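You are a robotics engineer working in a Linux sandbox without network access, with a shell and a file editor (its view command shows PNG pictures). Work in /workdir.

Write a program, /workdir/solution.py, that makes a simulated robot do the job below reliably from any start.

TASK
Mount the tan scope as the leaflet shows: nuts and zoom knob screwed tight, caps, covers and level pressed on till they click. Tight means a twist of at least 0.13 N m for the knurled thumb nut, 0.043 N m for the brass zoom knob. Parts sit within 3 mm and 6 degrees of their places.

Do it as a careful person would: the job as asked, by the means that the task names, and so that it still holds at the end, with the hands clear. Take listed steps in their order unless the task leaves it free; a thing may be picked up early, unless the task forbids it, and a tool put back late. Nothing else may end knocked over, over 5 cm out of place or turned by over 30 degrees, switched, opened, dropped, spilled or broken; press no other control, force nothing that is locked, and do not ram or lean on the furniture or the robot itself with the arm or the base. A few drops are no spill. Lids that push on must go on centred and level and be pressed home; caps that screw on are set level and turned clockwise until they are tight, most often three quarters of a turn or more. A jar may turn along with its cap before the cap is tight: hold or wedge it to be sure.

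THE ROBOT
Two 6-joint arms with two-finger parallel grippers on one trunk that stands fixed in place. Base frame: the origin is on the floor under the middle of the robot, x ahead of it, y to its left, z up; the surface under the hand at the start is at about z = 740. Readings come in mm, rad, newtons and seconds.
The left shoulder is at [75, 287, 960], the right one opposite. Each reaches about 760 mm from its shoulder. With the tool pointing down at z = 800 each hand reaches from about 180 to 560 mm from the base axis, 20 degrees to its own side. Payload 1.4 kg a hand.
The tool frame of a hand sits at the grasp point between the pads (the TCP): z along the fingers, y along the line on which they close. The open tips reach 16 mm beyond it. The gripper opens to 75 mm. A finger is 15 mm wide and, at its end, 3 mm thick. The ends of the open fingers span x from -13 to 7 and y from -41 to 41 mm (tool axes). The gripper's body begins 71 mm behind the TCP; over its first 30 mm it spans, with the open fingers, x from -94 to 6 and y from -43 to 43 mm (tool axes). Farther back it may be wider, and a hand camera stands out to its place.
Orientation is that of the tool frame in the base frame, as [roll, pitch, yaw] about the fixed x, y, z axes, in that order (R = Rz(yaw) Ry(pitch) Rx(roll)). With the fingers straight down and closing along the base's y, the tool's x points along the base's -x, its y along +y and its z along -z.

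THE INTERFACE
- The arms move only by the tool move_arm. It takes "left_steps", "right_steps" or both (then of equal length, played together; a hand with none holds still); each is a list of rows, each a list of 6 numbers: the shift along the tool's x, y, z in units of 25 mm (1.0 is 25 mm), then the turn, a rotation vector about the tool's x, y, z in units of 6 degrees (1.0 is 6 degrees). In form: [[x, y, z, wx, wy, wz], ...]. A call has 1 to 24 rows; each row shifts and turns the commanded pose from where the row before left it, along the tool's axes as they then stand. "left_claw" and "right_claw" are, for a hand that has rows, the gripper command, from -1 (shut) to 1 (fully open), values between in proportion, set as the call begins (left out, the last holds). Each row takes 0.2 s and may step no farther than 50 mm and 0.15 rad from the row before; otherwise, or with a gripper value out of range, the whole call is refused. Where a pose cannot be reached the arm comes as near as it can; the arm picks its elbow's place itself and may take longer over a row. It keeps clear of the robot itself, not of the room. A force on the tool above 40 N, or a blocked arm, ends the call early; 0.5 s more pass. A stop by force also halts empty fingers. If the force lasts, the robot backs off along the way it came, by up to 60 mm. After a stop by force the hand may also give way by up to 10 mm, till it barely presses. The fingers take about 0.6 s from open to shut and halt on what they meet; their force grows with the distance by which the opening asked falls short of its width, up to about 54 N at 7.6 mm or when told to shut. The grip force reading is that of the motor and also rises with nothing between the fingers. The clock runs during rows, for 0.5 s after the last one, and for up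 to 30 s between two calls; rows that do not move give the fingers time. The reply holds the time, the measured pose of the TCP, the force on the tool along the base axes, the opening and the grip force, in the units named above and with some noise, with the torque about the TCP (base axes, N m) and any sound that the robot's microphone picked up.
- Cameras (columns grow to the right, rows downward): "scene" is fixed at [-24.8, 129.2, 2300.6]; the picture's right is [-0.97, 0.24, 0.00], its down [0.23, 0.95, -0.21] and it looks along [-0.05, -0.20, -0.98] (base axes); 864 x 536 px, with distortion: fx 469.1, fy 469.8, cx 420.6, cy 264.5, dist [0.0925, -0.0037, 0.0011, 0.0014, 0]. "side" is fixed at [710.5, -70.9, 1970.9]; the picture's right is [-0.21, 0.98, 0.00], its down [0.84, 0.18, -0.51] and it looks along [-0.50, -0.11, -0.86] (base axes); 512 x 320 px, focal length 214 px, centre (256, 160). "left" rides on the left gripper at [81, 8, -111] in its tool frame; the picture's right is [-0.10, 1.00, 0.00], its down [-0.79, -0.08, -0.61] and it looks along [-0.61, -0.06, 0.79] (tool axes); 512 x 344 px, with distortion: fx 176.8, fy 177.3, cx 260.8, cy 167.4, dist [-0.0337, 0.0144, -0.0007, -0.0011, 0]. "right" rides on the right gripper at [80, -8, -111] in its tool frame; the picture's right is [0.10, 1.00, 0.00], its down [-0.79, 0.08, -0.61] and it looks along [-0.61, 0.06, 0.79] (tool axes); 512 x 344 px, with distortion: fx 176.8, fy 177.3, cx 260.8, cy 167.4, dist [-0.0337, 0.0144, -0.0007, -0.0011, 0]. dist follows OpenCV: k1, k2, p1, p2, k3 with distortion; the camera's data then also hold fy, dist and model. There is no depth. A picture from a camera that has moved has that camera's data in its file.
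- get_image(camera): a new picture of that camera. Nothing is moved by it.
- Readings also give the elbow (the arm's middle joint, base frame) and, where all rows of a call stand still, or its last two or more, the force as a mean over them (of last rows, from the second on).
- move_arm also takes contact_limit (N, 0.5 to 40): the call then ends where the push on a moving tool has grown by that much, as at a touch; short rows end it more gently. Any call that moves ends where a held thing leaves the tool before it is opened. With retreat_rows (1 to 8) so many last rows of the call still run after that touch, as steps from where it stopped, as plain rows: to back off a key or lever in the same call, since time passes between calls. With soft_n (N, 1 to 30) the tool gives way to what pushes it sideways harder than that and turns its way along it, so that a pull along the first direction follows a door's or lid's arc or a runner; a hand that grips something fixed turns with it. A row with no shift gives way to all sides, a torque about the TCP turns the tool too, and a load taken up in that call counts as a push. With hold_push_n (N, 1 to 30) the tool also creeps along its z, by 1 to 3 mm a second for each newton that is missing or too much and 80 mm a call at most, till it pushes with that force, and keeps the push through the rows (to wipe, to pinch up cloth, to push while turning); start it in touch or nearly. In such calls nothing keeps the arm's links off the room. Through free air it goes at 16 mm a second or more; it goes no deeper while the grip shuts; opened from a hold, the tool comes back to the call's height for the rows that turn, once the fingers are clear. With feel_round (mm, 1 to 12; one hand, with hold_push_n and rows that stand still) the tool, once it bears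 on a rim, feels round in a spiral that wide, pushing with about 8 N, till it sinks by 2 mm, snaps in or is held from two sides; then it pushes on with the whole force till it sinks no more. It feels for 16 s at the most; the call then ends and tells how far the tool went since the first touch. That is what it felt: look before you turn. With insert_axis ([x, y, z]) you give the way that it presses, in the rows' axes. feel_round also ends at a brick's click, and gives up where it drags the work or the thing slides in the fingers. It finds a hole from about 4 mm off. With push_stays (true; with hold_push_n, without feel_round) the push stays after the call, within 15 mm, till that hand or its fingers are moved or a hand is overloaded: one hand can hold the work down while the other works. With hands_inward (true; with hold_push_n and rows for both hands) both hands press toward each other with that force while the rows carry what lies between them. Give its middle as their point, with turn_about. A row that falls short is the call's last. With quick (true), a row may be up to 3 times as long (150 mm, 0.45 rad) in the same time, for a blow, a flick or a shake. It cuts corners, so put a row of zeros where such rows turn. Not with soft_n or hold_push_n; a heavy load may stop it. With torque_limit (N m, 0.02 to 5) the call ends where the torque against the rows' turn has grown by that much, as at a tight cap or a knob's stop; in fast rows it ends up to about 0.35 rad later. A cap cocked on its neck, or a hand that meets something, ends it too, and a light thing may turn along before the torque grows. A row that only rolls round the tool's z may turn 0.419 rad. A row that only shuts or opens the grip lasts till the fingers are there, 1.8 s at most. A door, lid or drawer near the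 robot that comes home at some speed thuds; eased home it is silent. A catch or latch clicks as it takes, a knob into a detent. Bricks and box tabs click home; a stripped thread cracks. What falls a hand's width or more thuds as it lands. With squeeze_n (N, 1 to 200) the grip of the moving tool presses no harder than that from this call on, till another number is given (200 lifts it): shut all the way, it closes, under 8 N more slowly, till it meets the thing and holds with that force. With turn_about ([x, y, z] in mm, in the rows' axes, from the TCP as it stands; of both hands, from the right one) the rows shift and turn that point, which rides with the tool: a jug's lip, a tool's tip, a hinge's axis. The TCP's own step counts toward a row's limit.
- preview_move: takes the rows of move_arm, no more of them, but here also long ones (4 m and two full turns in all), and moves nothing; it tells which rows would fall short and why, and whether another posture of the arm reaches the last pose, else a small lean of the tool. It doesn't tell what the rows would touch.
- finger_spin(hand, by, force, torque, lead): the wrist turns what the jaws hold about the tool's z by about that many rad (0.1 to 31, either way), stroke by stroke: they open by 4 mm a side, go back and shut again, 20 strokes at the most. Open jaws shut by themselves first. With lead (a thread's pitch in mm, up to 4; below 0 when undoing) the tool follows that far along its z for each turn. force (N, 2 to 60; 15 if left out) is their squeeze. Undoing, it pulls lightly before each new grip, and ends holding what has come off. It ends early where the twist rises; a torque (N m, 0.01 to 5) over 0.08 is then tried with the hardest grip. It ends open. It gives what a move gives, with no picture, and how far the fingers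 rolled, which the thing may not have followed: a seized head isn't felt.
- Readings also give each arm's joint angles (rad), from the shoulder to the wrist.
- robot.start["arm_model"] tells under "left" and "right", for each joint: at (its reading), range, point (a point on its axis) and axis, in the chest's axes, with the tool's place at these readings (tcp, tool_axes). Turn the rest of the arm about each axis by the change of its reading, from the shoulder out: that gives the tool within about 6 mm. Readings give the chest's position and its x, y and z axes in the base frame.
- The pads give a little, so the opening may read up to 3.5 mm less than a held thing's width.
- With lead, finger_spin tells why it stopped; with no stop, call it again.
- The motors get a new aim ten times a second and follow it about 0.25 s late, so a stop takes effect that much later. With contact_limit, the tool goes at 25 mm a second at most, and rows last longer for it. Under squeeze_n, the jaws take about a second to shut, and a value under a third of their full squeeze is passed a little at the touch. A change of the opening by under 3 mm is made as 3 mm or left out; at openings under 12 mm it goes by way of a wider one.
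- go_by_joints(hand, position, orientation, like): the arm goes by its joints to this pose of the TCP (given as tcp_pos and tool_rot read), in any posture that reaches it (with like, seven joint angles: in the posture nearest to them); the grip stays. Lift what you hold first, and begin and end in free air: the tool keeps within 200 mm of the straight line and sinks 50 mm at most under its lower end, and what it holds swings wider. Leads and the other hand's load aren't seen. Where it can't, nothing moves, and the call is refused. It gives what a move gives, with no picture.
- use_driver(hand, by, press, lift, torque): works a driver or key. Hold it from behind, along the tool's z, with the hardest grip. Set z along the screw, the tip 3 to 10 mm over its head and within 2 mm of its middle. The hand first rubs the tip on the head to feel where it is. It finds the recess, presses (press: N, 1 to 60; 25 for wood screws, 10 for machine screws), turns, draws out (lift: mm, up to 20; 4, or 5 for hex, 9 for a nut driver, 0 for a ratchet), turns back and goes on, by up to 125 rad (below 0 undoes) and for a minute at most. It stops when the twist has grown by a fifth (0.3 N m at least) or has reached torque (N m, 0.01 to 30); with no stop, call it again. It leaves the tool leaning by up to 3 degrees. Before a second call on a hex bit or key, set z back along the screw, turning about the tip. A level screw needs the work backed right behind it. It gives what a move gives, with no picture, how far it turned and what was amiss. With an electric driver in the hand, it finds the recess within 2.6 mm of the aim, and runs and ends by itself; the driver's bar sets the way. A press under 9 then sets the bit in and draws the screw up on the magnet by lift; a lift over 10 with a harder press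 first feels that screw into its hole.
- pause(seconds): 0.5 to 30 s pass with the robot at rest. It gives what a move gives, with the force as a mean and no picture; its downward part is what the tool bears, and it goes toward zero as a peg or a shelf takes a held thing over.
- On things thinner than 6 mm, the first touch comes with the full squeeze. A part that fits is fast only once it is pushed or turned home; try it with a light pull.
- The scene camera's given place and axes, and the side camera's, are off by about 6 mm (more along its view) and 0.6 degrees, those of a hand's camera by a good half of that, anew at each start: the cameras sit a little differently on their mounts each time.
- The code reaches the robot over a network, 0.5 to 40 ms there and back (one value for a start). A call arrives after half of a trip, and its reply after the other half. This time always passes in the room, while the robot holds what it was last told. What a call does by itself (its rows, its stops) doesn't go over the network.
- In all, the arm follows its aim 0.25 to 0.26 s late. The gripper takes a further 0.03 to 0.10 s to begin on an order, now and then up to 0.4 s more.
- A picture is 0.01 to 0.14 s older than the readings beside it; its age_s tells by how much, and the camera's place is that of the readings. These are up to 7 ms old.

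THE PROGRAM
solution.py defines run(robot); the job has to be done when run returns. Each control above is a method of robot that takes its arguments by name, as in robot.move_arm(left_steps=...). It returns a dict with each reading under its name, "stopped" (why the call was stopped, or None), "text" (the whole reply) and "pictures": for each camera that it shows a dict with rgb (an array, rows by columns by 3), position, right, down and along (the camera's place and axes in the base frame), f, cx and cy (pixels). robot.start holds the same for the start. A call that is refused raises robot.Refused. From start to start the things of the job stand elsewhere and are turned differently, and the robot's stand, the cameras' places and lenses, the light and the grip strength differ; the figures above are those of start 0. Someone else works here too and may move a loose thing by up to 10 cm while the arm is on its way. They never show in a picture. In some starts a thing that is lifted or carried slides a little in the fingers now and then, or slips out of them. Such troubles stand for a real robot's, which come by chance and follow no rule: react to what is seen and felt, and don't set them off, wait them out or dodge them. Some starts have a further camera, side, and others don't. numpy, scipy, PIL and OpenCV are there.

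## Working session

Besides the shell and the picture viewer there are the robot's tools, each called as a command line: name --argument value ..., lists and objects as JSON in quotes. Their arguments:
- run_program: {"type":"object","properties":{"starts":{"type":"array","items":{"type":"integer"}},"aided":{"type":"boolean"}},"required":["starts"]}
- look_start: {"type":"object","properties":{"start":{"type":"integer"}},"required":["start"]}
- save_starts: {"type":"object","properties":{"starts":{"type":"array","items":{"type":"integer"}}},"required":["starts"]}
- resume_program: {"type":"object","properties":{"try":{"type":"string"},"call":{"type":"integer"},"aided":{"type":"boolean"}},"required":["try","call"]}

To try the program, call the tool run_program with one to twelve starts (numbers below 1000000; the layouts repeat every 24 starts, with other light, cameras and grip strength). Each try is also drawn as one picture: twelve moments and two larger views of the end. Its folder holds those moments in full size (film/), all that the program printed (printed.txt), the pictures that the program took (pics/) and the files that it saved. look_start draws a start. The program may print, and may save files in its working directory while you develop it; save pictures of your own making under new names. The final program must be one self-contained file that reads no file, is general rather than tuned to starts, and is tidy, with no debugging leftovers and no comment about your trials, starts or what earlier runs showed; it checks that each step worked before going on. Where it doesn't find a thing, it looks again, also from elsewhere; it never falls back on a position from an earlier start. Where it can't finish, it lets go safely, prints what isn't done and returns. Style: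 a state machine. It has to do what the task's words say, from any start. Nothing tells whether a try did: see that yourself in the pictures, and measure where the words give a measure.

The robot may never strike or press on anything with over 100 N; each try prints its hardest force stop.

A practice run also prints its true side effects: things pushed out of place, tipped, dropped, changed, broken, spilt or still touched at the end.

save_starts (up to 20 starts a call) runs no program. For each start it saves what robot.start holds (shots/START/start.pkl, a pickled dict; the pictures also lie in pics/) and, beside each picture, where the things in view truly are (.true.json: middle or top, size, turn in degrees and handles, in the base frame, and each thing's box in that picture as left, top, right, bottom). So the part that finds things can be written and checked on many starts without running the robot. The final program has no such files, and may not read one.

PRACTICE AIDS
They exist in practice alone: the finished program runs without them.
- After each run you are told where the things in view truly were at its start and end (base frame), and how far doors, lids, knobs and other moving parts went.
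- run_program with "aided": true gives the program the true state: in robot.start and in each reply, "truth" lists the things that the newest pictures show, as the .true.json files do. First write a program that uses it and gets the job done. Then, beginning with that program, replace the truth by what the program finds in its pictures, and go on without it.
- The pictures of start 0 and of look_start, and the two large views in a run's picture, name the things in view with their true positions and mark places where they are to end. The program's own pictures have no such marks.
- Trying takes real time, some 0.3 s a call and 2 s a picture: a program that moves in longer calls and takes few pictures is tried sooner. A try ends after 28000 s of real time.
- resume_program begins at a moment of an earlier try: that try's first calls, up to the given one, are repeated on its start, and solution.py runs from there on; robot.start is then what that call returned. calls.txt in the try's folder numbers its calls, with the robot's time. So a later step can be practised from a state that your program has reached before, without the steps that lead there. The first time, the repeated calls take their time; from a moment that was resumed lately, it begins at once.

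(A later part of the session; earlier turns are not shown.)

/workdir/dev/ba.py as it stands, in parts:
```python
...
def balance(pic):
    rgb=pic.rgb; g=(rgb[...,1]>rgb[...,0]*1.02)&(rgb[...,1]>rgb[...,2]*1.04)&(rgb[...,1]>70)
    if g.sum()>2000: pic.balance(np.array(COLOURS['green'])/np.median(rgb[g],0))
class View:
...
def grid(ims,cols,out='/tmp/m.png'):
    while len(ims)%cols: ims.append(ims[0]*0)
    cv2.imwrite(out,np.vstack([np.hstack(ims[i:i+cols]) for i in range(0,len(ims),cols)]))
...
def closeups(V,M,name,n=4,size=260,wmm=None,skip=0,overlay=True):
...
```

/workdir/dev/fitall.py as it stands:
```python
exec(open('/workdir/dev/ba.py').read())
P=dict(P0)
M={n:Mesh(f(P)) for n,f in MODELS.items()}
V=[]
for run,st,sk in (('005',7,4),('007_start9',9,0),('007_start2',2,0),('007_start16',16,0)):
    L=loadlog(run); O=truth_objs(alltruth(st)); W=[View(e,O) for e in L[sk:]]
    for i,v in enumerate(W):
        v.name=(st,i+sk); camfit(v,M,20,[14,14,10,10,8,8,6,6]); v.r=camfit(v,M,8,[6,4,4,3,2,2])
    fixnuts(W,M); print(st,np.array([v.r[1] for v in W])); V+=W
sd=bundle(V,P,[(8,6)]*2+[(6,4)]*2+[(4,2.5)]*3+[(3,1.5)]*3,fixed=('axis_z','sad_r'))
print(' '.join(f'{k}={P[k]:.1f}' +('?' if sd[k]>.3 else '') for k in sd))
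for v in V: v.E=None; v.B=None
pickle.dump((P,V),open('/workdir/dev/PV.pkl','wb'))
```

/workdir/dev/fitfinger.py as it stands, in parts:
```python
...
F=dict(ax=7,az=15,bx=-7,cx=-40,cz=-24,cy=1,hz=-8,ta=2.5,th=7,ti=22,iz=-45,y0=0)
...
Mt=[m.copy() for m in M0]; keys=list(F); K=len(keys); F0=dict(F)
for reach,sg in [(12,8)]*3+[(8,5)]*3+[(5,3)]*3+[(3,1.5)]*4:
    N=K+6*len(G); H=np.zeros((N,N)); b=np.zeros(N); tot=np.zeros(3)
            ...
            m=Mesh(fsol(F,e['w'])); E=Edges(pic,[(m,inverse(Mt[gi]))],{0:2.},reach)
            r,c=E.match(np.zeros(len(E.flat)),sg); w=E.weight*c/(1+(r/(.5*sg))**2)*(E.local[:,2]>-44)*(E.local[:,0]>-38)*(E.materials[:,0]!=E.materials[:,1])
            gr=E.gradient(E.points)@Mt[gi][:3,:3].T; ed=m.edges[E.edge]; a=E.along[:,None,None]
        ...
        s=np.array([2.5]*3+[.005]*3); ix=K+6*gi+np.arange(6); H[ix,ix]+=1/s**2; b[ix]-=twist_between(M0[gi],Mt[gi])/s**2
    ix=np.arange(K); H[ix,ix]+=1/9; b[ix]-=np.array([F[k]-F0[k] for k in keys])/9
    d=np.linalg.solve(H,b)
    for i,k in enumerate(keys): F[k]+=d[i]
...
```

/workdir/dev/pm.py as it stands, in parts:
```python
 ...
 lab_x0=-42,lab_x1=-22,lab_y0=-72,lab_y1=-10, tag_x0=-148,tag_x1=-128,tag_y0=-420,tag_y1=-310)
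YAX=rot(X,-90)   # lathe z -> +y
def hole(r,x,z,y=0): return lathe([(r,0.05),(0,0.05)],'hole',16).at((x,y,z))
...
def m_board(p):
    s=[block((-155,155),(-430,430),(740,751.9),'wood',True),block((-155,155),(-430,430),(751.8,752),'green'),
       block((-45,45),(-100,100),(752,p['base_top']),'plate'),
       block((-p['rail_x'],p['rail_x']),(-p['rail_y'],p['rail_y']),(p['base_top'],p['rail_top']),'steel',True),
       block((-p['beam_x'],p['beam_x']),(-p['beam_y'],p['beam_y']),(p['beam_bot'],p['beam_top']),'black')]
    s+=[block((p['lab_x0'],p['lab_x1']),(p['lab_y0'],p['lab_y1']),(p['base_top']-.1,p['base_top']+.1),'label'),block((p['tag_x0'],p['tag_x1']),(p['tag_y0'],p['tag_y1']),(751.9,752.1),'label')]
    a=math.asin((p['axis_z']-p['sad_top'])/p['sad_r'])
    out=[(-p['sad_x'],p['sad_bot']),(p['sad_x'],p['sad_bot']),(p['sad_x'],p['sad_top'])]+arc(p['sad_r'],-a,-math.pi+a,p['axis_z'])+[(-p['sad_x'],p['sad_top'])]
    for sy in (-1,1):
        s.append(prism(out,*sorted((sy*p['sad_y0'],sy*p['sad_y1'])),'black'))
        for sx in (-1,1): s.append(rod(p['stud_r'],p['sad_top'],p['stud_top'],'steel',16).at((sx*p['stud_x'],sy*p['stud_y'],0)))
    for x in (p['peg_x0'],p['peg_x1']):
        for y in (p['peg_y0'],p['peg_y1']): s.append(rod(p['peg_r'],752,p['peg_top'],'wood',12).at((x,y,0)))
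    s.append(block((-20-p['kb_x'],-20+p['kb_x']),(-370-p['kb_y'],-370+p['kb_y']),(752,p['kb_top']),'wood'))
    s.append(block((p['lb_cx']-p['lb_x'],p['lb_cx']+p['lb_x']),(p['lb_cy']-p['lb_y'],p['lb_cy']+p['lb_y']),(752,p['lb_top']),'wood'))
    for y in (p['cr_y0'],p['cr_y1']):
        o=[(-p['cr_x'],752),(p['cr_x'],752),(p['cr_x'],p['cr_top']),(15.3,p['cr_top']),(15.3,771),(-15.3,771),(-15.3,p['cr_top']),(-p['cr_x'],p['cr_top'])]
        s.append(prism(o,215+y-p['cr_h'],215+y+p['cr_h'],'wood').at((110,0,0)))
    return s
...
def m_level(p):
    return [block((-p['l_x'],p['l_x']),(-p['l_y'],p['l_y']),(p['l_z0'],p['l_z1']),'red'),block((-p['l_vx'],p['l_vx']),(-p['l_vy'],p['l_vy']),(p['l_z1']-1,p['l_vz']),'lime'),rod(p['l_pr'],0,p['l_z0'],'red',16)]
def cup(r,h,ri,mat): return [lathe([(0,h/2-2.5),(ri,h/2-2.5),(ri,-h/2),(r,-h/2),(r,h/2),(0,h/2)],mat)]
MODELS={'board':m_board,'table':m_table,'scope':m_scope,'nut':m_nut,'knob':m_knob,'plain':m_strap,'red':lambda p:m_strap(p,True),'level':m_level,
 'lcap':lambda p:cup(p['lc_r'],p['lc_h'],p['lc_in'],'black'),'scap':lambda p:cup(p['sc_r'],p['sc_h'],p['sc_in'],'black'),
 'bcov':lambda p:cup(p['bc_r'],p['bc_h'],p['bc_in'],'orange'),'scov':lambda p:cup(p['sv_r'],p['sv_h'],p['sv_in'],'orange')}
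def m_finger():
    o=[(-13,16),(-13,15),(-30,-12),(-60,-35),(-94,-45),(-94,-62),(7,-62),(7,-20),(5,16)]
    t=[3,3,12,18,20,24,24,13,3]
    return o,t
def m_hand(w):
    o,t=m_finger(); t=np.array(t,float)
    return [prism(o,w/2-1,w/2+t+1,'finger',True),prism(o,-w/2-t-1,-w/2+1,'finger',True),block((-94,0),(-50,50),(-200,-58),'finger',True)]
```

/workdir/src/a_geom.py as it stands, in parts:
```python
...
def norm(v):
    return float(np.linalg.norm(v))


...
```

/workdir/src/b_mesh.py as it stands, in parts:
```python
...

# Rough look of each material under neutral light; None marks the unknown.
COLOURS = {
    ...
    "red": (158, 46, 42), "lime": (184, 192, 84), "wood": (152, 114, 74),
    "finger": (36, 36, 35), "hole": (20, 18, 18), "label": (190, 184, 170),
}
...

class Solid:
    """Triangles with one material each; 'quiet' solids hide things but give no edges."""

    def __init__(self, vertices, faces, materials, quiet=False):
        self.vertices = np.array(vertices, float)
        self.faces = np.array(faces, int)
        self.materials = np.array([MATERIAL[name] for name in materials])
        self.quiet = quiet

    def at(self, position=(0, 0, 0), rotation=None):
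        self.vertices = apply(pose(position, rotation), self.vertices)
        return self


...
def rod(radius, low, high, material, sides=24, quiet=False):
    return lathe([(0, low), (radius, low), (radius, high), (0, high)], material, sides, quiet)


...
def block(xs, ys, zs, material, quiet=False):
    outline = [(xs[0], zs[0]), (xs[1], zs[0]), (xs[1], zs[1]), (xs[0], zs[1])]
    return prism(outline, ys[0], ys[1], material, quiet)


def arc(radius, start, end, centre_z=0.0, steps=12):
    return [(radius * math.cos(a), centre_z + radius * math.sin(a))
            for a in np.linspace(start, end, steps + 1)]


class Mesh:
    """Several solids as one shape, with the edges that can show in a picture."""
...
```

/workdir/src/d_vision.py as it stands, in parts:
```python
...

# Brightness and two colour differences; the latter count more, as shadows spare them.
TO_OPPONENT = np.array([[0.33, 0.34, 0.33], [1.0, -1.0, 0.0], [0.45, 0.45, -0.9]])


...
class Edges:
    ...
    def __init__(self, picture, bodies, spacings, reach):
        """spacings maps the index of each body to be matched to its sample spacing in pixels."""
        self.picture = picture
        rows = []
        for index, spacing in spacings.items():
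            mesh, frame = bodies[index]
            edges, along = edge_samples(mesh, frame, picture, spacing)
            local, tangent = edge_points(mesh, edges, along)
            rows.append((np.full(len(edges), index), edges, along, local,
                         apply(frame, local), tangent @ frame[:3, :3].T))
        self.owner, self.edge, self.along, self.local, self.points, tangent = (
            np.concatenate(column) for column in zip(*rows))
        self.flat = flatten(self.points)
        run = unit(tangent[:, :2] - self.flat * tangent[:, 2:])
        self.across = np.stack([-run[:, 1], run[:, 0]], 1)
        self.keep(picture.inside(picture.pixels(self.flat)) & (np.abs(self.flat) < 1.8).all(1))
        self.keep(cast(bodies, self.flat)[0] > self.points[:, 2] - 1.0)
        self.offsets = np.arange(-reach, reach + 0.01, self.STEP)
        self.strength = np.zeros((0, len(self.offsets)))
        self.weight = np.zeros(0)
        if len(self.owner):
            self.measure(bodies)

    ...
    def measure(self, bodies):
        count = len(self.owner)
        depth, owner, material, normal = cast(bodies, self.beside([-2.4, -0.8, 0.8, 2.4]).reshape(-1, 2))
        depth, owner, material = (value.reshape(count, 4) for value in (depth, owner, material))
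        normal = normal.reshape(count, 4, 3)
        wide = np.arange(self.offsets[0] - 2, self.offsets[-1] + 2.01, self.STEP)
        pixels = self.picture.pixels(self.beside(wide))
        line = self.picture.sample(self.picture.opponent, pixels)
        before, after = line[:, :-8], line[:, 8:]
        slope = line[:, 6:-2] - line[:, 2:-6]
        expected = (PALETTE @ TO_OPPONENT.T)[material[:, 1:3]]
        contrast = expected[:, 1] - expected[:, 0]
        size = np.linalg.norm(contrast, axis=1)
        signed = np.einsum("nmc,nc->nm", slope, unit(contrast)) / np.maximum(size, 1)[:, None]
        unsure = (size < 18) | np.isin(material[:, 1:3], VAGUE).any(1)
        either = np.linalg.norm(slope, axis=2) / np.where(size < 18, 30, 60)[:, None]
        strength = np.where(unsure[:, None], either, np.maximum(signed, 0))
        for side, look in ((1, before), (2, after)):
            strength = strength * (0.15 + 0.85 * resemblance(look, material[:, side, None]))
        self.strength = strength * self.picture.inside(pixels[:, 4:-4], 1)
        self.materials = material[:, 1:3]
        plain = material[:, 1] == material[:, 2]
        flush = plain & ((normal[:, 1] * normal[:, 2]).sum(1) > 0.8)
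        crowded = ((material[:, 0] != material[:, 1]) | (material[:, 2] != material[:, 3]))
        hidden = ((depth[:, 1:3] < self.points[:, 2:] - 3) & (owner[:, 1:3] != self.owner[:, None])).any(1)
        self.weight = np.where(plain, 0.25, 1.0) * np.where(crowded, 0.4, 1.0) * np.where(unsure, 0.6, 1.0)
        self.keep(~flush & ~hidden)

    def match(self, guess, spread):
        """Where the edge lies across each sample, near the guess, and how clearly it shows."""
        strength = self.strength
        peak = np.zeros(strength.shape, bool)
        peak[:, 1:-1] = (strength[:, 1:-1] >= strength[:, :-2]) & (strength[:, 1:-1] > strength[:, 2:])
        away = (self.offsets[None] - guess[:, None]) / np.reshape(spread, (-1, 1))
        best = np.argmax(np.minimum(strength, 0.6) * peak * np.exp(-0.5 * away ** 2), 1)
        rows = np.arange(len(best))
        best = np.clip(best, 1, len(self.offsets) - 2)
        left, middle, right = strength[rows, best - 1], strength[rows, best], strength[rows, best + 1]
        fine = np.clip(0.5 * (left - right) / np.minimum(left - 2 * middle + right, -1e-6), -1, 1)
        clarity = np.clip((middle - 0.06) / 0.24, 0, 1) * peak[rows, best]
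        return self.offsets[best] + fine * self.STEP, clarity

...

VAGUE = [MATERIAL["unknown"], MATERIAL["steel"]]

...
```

View /tmp/m.png

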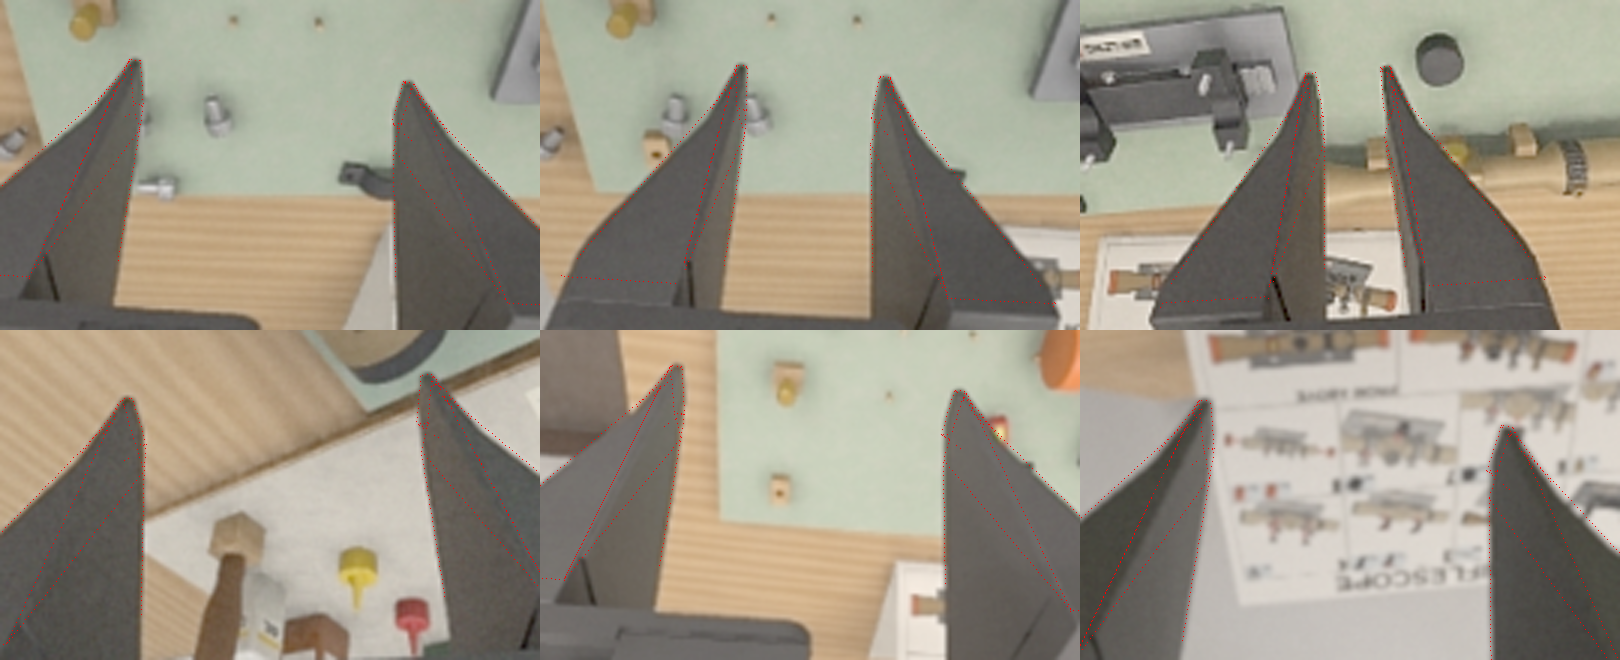

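```bash
cd /workdir; python3 - <<'E'
s=open('src/b_mesh.py').read()
s=s.replace('''def arc(radius,''','''def loft(sections, material, quiet=False):
    """A solid through rectangles (z, x from, x to, y from, y to), lowest z first."""
    vertices = [(x, y, z) for z, x0, x1, y0, y1 in sections
                for x, y in ((x0, y0), (x1, y0), (x1, y1), (x0, y1))]
    top = len(vertices) - 4
    faces = [(0, 2, 1), (0, 3, 2), (top, top + 1, top + 2), (top, top + 2, top + 3)]
    for base, k in itertools.product(range(0, top, 4), range(4)):
        a, b = base + k, base + (k + 1) % 4
        faces += [(a, b, b + 4), (a, b + 4, a + 4)]
    return Solid(vertices, faces, [material] * len(faces), quiet)


def arc(radius,''')
s=s.replace('"finger": (36, 36, 35)','"finger": (46, 45, 41)')
open('src/b_mesh.py','w').write(s)
s=open('dev/fitfinger.py').read()
a=s.index('F=dict'); b=s.index('G=[]')
s=s[:a]+'''F=dict(ax=7,az=14,bx=-5,hz=-8,ta=2.2,th=7,ti=22,sb=35,y0=0,y1=1.5)
def fsol(p,w):
    def sec(z,t): return (z,p['bx']-p['sb']*(p['az']-z)/40,p['ax'],w/2+p['y0']+p['y1']*(p['az']-z)/60,w/2+t)
    S=[(-58,-92,p['ax'],w/2+2,w/2+24),sec(-42,p['ti']),sec(p['hz'],p['th']),sec(p['az'],p['ta'])]
    return [loft(S,'finger'),loft([(z,a,b,-d,-c) for z,a,b,c,d in S],'finger'),block((-94,7),(-65,65),(-70,-55),'finger',True)]
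'''+s[b:]
s=s.replace("H[ix,ix]+=1/9; b[ix]-=np.array([F[k]-F0[k] for k in keys])/9","H[ix,ix]+=1; b[ix]-=np.array([F[k]-F0[k] for k in keys])")
s=s.replace("    d=np.linalg.solve(H,b)","    if reach>8: H[ix,ix]+=1e6\n    d=np.linalg.solve(H,b)").replace("(E.local[:,2]>-44)","(E.local[:,2]>-38)").replace("E.local[:,0]>-38","E.local[:,0]>-30").replace("[(12,8)]*3+[(8,5)]*3","[(12,8)]*3+[(9,4)]*2+[(8,3)]*3")
open('dev/fitfinger.py','w').write(s)
E
python3 dev/fitfinger.py
```

```text
left [80.2933, 7.9496, -111.6795, -0.4964, -0.547, 1.6017] [0.42 0.34 0.24 0.07 0.08 0.07]
right [80.1869, -7.923, -110.3728, -0.5333, -0.4835, 1.4155] [0.62 0.8  0.24 0.07 0.09 0.06]
0.23895078190547395 0.7693390629085773
ax=6.1 az=14.8 bx=-5.6 hz=-11.3 ta=2.6 th=7.3 ti=20.1 sb=34.9 y0=-0.1 y1=1.8
[ 0.15  0.11  0.31  0.05  0.01 -0.04] [2.95 2.07 4.18 0.14 0.1  0.13]
[[ 1.02 -2.37 -1.73  0.25 -0.16 -0.09]
 [-1.62 -0.25 -2.91  0.23 -0.03  0.19]
 [-4.19 -1.56  6.02  0.17  0.02 -0.18]
 [ 1.97  3.39 -2.38 -0.05 -0.3  -0.13]
 [ 4.88  3.92 -3.69  0.06  0.18  0.07]
 [-1.68  3.14  1.58  0.1   0.25 -0.37]
 [ 2.01 -2.02  3.17 -0.16  0.13  0.02]
 [-0.43 -0.51 10.65  0.01 -0.07 -0.3 ]]
```

View /tmp/m.png

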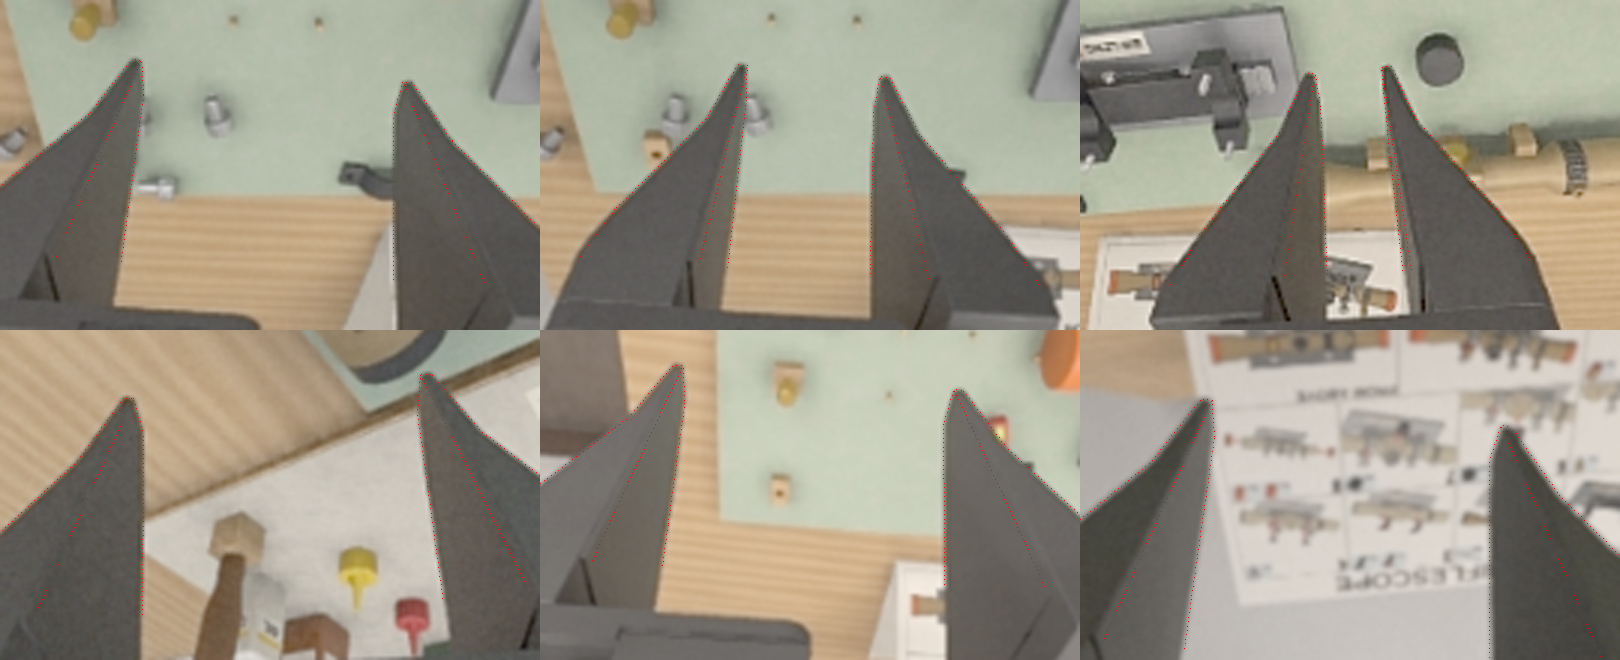

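```bash
cd /workdir; python3 - <<'E'
s=open('src/b_mesh.py').read()
a=s.index('# Rough look'); b=s.index('class Solid')
s=s[:a]+'''# Each material under neutral light: its colour, how much its brightness and its hue vary,
# and how strongly its brightness flickers from pixel to pixel.
LOOKS = {
    "unknown": ((115, 112, 108), 9.0, 9.0, 8),
    "table": ((160, 124, 84), 0.26, 0.05, 9),
    "green": ((127, 142, 119), 0.20, 0.025, 5),
    "black": ((37, 37, 38), 0.33, 0.05, 6),
    "steel": ((106, 107, 108), 0.42, 0.04, 35),
    "plate": ((89, 91, 94), 0.30, 0.035, 5),
    "tan": ((125, 102, 68), 0.27, 0.04, 7),
    "brass": ((114, 88, 28), 0.32, 0.09, 14),
    "orange": ((132, 60, 23), 0.36, 0.11, 7),
    "red": ((120, 37, 32), 0.30, 0.12, 7),
    "lime": ((165, 185, 72), 0.25, 0.12, 12),
    "wood": ((112, 88, 56), 0.36, 0.05, 7),
    "finger": ((42, 41, 37), 0.42, 0.07, 5),
    "hole": ((18, 17, 17), 0.45, 0.15, 6),
    "label": ((165, 158, 146), 0.30, 0.05, 20),
}
MATERIAL = {name: index for index, name in enumerate(LOOKS)}


'''+s[b:]
open('src/b_mesh.py','w').write(s)
s=open('src/d_vision.py').read()
s=s.replace('''# Brightness and two colour differences; the latter count more, as shadows spare them.
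TO_OPPONENT = np.array([[0.33, 0.34, 0.33], [1.0, -1.0, 0.0], [0.45, 0.45, -0.9]])
''','''# Brightness and two colour differences.
TO_OPPONENT = np.array([[0.33, 0.34, 0.33], [1.0, -1.0, 0.0], [0.45, 0.45, -0.9]])
PALETTE = np.array([look[0] for look in LOOKS.values()], float) @ TO_OPPONENT.T
SHADE_SPREAD, HUE_SPREAD, FLICKER = np.array([look[1:] for look in LOOKS.values()], float).T


def tone(opponent):
    """Log brightness and hue of colours."""
    bright = np.maximum(opponent[..., :1], 0) + 25
    return np.concatenate([np.log(bright), opponent[..., 1:] / bright], -1)


def misfit(tones, material, slack=0.0):
    """Squared distance of tones from a material's, in units of its spread."""
    gap = tones - tone(PALETTE)[material]
    return ((gap[..., 0] / SHADE_SPREAD[material]) ** 2
            + (gap[..., 1] ** 2 + gap[..., 2] ** 2) / (HUE_SPREAD[material] + slack) ** 2)


def edge_filters():
    """For each pair of materials: the colour mix that rises by 1 from the first to the
    second, and how far that step stands out of the flicker."""
    step = PALETTE[None] - PALETTE[:, None]
    doubt = (SHADE_SPREAD * (PALETTE[:, 0] + 25)) ** 2
    doubt = np.minimum(doubt[None] + doubt[:, None], 1e4)
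    step[..., 0] *= np.clip(1 - 0.8 * doubt / np.maximum(step[..., 0] ** 2, 1), 0, 1)
    noise = np.full(step.shape, 3.5 ** 2)
    noise[..., 0] = (FLICKER[None] ** 2 + FLICKER[:, None] ** 2) / 2
    power = (step ** 2 / noise).sum(-1)
    filters = step / noise / np.maximum(power, 1)[..., None]
    power[0, :] = power[:, 0] = 0
    return filters, np.sqrt(power)


EDGE_FILTER, EDGE_POWER = edge_filters()
''')
a=s.index("        before, after = line[:, :-8]"); b=s.index("        self.strength = strength * self.picture.inside")
s=s[:a]+'''        first, second = material[:, 1], material[:, 2]
        slope = line[:, 6:-2] - line[:, 2:-6]
        unsure = EDGE_POWER[first, second] < 4
        signed = np.maximum(np.einsum("nmc,nc->nm", slope, EDGE_FILTER[first, second]), 0)
        either = np.linalg.norm(slope, axis=2) / (25 + 2 * (FLICKER[first] + FLICKER[second]))[:, None]
        tones = tone(line)
        slack = 0.1 * np.linalg.norm(tone(PALETTE)[first, 1:] - tone(PALETTE)[second, 1:], axis=1)[:, None]
        doubt = misfit(tones[:, :-8], first[:, None], slack) + misfit(tones[:, 8:], second[:, None], slack)
        strength = np.where(unsure[:, None], either, signed)
        self.trust = 1 / (1 + (doubt / 14) ** 2)
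'''+s[b:]
s=s.replace("best = np.argmax(np.minimum(strength, 0.6) * peak * np.exp(-0.5 * away ** 2), 1)","best = np.argmax(np.minimum(strength, 0.6) * self.trust * peak * np.exp(-0.5 * away ** 2), 1)")
s=s.replace("clarity = np.clip((middle - 0.06) / 0.24, 0, 1) * peak[rows, best]","clarity = np.clip((middle - 0.08) / 0.25, 0, 1) * self.trust[rows, best] * peak[rows, best]")
s=s.replace("self.strength = np.zeros((0, len(self.offsets)))","self.strength = self.trust = np.zeros((0, len(self.offsets)))")
s=s.replace("np.where(unsure, 0.6, 1.0)","np.where(unsure & ~plain, 0.4, 1.0)")
s=s[:s.index("VAGUE = [")]
open('src/d_vision.py','w').write(s)
s=open('dev/ba.py').read().replace("COLOURS['green']","LOOKS['green'][0]"); open('dev/ba.py','w').write(s)
s=open('dev/pm.py').read()
s=s.replace("YAX=rot(X,-90)","""P0.update(s_end0=-161,s_end1=163,s_ring0=-151,s_ring1=153,s_obj=25.5,s_in0=23,s_z0=85,s_z1=101,s_ky=93,s_by=1,s_dz=.9,s_kz=28.5,s_e0=73,s_e1=81,n_sr=5.3,n_r=10.1,n_hole=2.2,peg_x0=-70,peg_y0=-230,peg_y1=-285,peg_top=764,cr_y0=-60,cr_y1=60,
 lab_x0=-43,lab_x1=-25,lab_y0=-70,lab_y1=0,tag_x0=-152,tag_x1=-136,tag_y0=-417,tag_y1=-305,l_pr=3,beam_bot=772,sc_in=9,bc_in=26,sv_in=21,
 w1_x0=15,w1_x1=22,w1_y=11,w1_z=757, w2_x0=12,w2_x1=19,w2_y=11,w2_z=757, w3_x0=10,w3_x1=16,w3_y=12,w3_z=756,cs_x=10,cs_y=10)
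YAX=rot(X,-90)""")
s=s.replace("    for y in (p['cr_y0'],p['cr_y1']):","""    for k,c,R in (('w1',(-74,-164,0),None),('w2',(-59,364,0),None),('w3',(-70,281,0),rot(Z,90))):
        for xs in ((p[k+'_x0'],p[k+'_x1']),(-p[k+'_x1'],-p[k+'_x0'])): s.append(block(xs,(-p[k+'_y'],p[k+'_y']),(752,p[k+'_z']),'wood').at(c,R))
    s.append(block((110-p['cs_x'],110+p['cs_x']),(215-p['cs_y'],215+p['cs_y']),(752,768),'wood'))
    for y in (p['cr_y0'],p['cr_y1']):""").replace("rod(p['l_pr'],0,p['l_z0'],'red',16)","rod(p['l_pr'],0,p['l_z0'],'black',16)")
a=s.index('def m_finger'); s=s[:a]+'''def m_hand(w):
    S=[(-58,-92,6,w/2+2,w/2+24),(-42,-55,6,w/2+1.6,w/2+20),(-11.3,-28.4,6,w/2+.7,w/2+7.3),(14.7,-5.6,6,w/2-.1,w/2+2.6)]
    return [loft(S,'finger',True),loft([(z,a,b,-d,-c) for z,a,b,c,d in S],'finger',True),block((-94,7),(-65,65),(-200,-55),'finger',True)]
'''
open('dev/pm.py','w').write(s)
s=open('dev/fitall.py').read().replace("fixed=('axis_z','sad_r')","fixed=('axis_z','sad_r','sc_in','bc_in','sv_in','s_in0','s_in1')").replace("; print(st,np.array([v.r[1] for v in W]))","").replace("[(8,6)]*2+[(6,4)]*2+[(4,2.5)]*3","[(6,4)]*2+[(4,2.5)]*3")
open('dev/fitall.py','w').write(s)
E
export OMP_NUM_THREADS=1 OPENBLAS_NUM_THREADS=1; time python3 dev/fitall.py; cat > /tmp/t.py <<'E'
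exec(open('/workdir/dev/ba.py').read())
P,V=pickle.load(open('/workdir/dev/PV.pkl','rb'))
M={n:Mesh(f(P)) for n,f in MODELS.items()}
grid(closeups(V,M,'scope:0,0,10',4,390,wmm=60)+closeups(V,M,'scope:0,125,10',2,390,wmm=60)+closeups(V,M,'scope:0,-140,10',2,390,wmm=60)+closeups(V,M,'bcov',2,390,wmm=45)+closeups(V,M,'scov',1,390,wmm=45)+closeups(V,M,'scap',1,390,wmm=35,skip=3),4)
E
python3 /tmp/t.py
```

```text
rms 0.4076671713892697 share 0.5784987204676183
base_top=765.7 sad_top=811.2 sad_x=35.9 sad_y0=42.3 sad_y1=62.0 sad_bot=788.9 stud_x=29.1 stud_y=52.2 stud_r=2.4 stud_top=826.8 beam_x=16.8 beam_y=63.7 beam_top=791.6 beam_bot=770.3 rail_x=10.5? rail_y=84.0? rail_top=774.0? s_tube=15.0 s_obj=25.7 s_c0=-77.3? s_c1=-120.1 s_ring0=-151.0 s_e0=72.7 s_e1=81.5 s_z0=84.9 s_z1=101.0 s_zr=22.3 s_eye=20.9 s_ring1=152.5 s_by=0.6 s_bh=19.4 s_bx=18.8 s_bz=17.4 s_tr=10.9 s_tz=32.4 s_sr=8.8 s_sx=30.7 s_ky=93.0 s_kz=29.3 s_kr=5.6 s_kh=2.2 cr_y0=-61.6 cr_y1=58.7 cr_h=7.8 cr_x=23.4 cr_top=782.3 n_r=10.2 n_sr=5.4 n_h=11.5 n_hole=3.2 k_r=7.0 k_z0=0.0 k_sr=4.6 k_z1=-7.8 k_tr=1.8? kb_x=11.8 kb_y=11.6 kb_top=766.0 lb_x=14.6 lb_y=8.7 lb_top=764.0 lb_cx=101.2 lb_cy=-371.2 peg_x0=-70.5 peg_x1=-10.1 peg_y0=-230.4 peg_y1=-285.4 peg_r=2.1 peg_top=763.7 st_t=6.8 st_ri=15.4 st_ro=20.6 st_c=-0.5 st_w=9.8 st_x=35.8 st_hole=2.7 seat_x=10.7 seat_z0=19.1 seat_z1=27.0 seat_hole=3.5 seat_w=9.8 l_x=14.5 l_y=7.5 l_z0=8.0 l_z1=19.7 l_vx=11.0 l_vy=3.3 l_vz=20.1 l_pr=8.2 lc_r=16.9 lc_h=19.6 lc_in=12.0? sc_r=14.0 sc_h=19.2 bc_r=28.9 bc_h=17.2 sv_r=23.6 sv_h=17.3 s_end0=-161.2 s_end1=162.8 s_dx=0.7 s_dz=0.5 lab_x0=-43.1 lab_x1=-24.9 lab_y0=-70.0 lab_y1=0.1 tag_x0=-152.1 tag_x1=-136.3 tag_y0=-416.7 tag_y1=-305.3 w1_x0=15.8 w1_x1=22.9 w1_y=11.3 w1_z=756.1? w2_x0=14.0? w2_x1=22.3 w2_y=10.7 w2_z=757.5? w3_x0=11.8 w3_x1=15.9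 w3_y=11.6 w3_z=758.3 cs_x=17.0 cs_y=11.5
real	1m15.679s
user	1m12.322s
sys	0m2.960s
```

View /tmp/m.png

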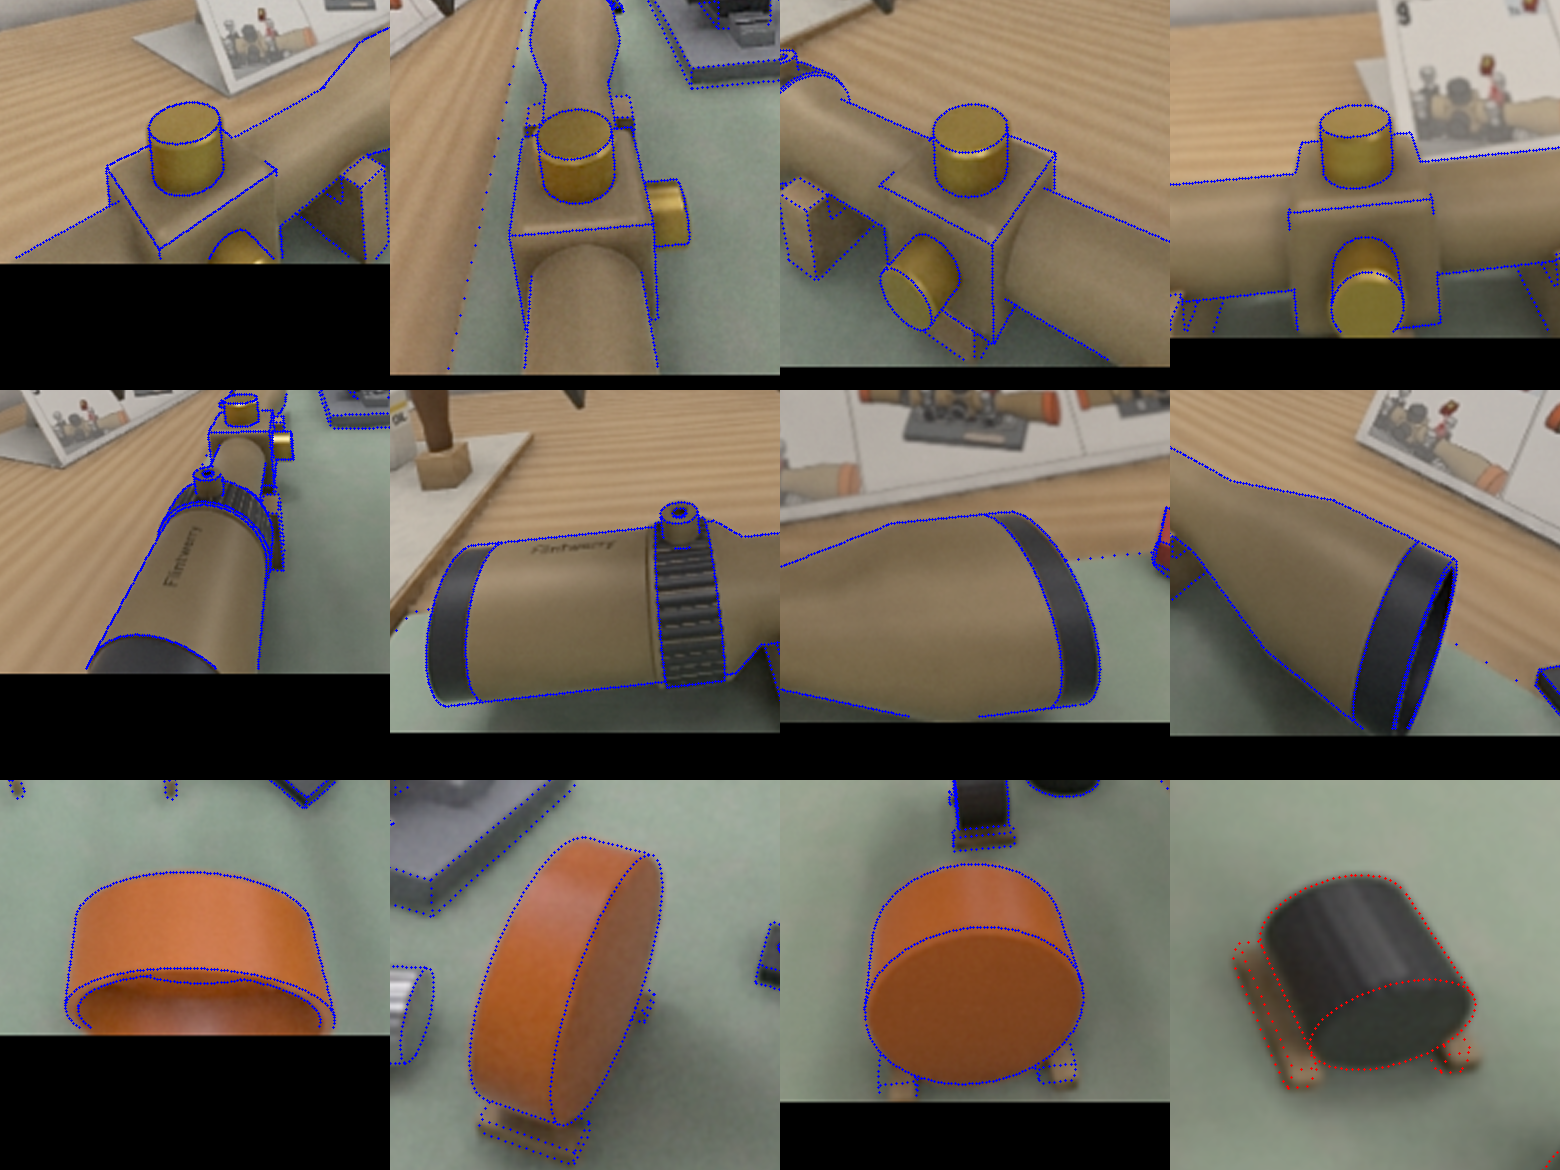

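```bash
cd /workdir; ls; ls dev src runs; wc -l src/* dev/*.py
```

```text
dev
pics
runs
shots
solution.py
src
start0
tab.py
dev:
P.pkl
PV.pkl
ba.py
colours.py
e1.py
e2.py
e3.py
e4.py
errm.py
fitall.py
fitfinger.py
lib0.py
mont.py
pm.py
show.py

runs:
002_start1
004_start0
005_start7
006_start5
007_start16
007_start2
007_start9

src:
a_geom.py
b_mesh.py
d_vision.py
   84 src/a_geom.py
  145 src/b_mesh.py
  250 src/d_vision.py
  130 dev/ba.py
   21 dev/colours.py
   24 dev/e1.py
   48 dev/e2.py
   20 dev/e3.py
   28 dev/e4.py
   29 dev/errm.py
   13 dev/fitall.py
   48 dev/fitfinger.py
   67 dev/lib0.py
   16 dev/mont.py
   76 dev/pm.py
   22 dev/show.py
 1021 total
```

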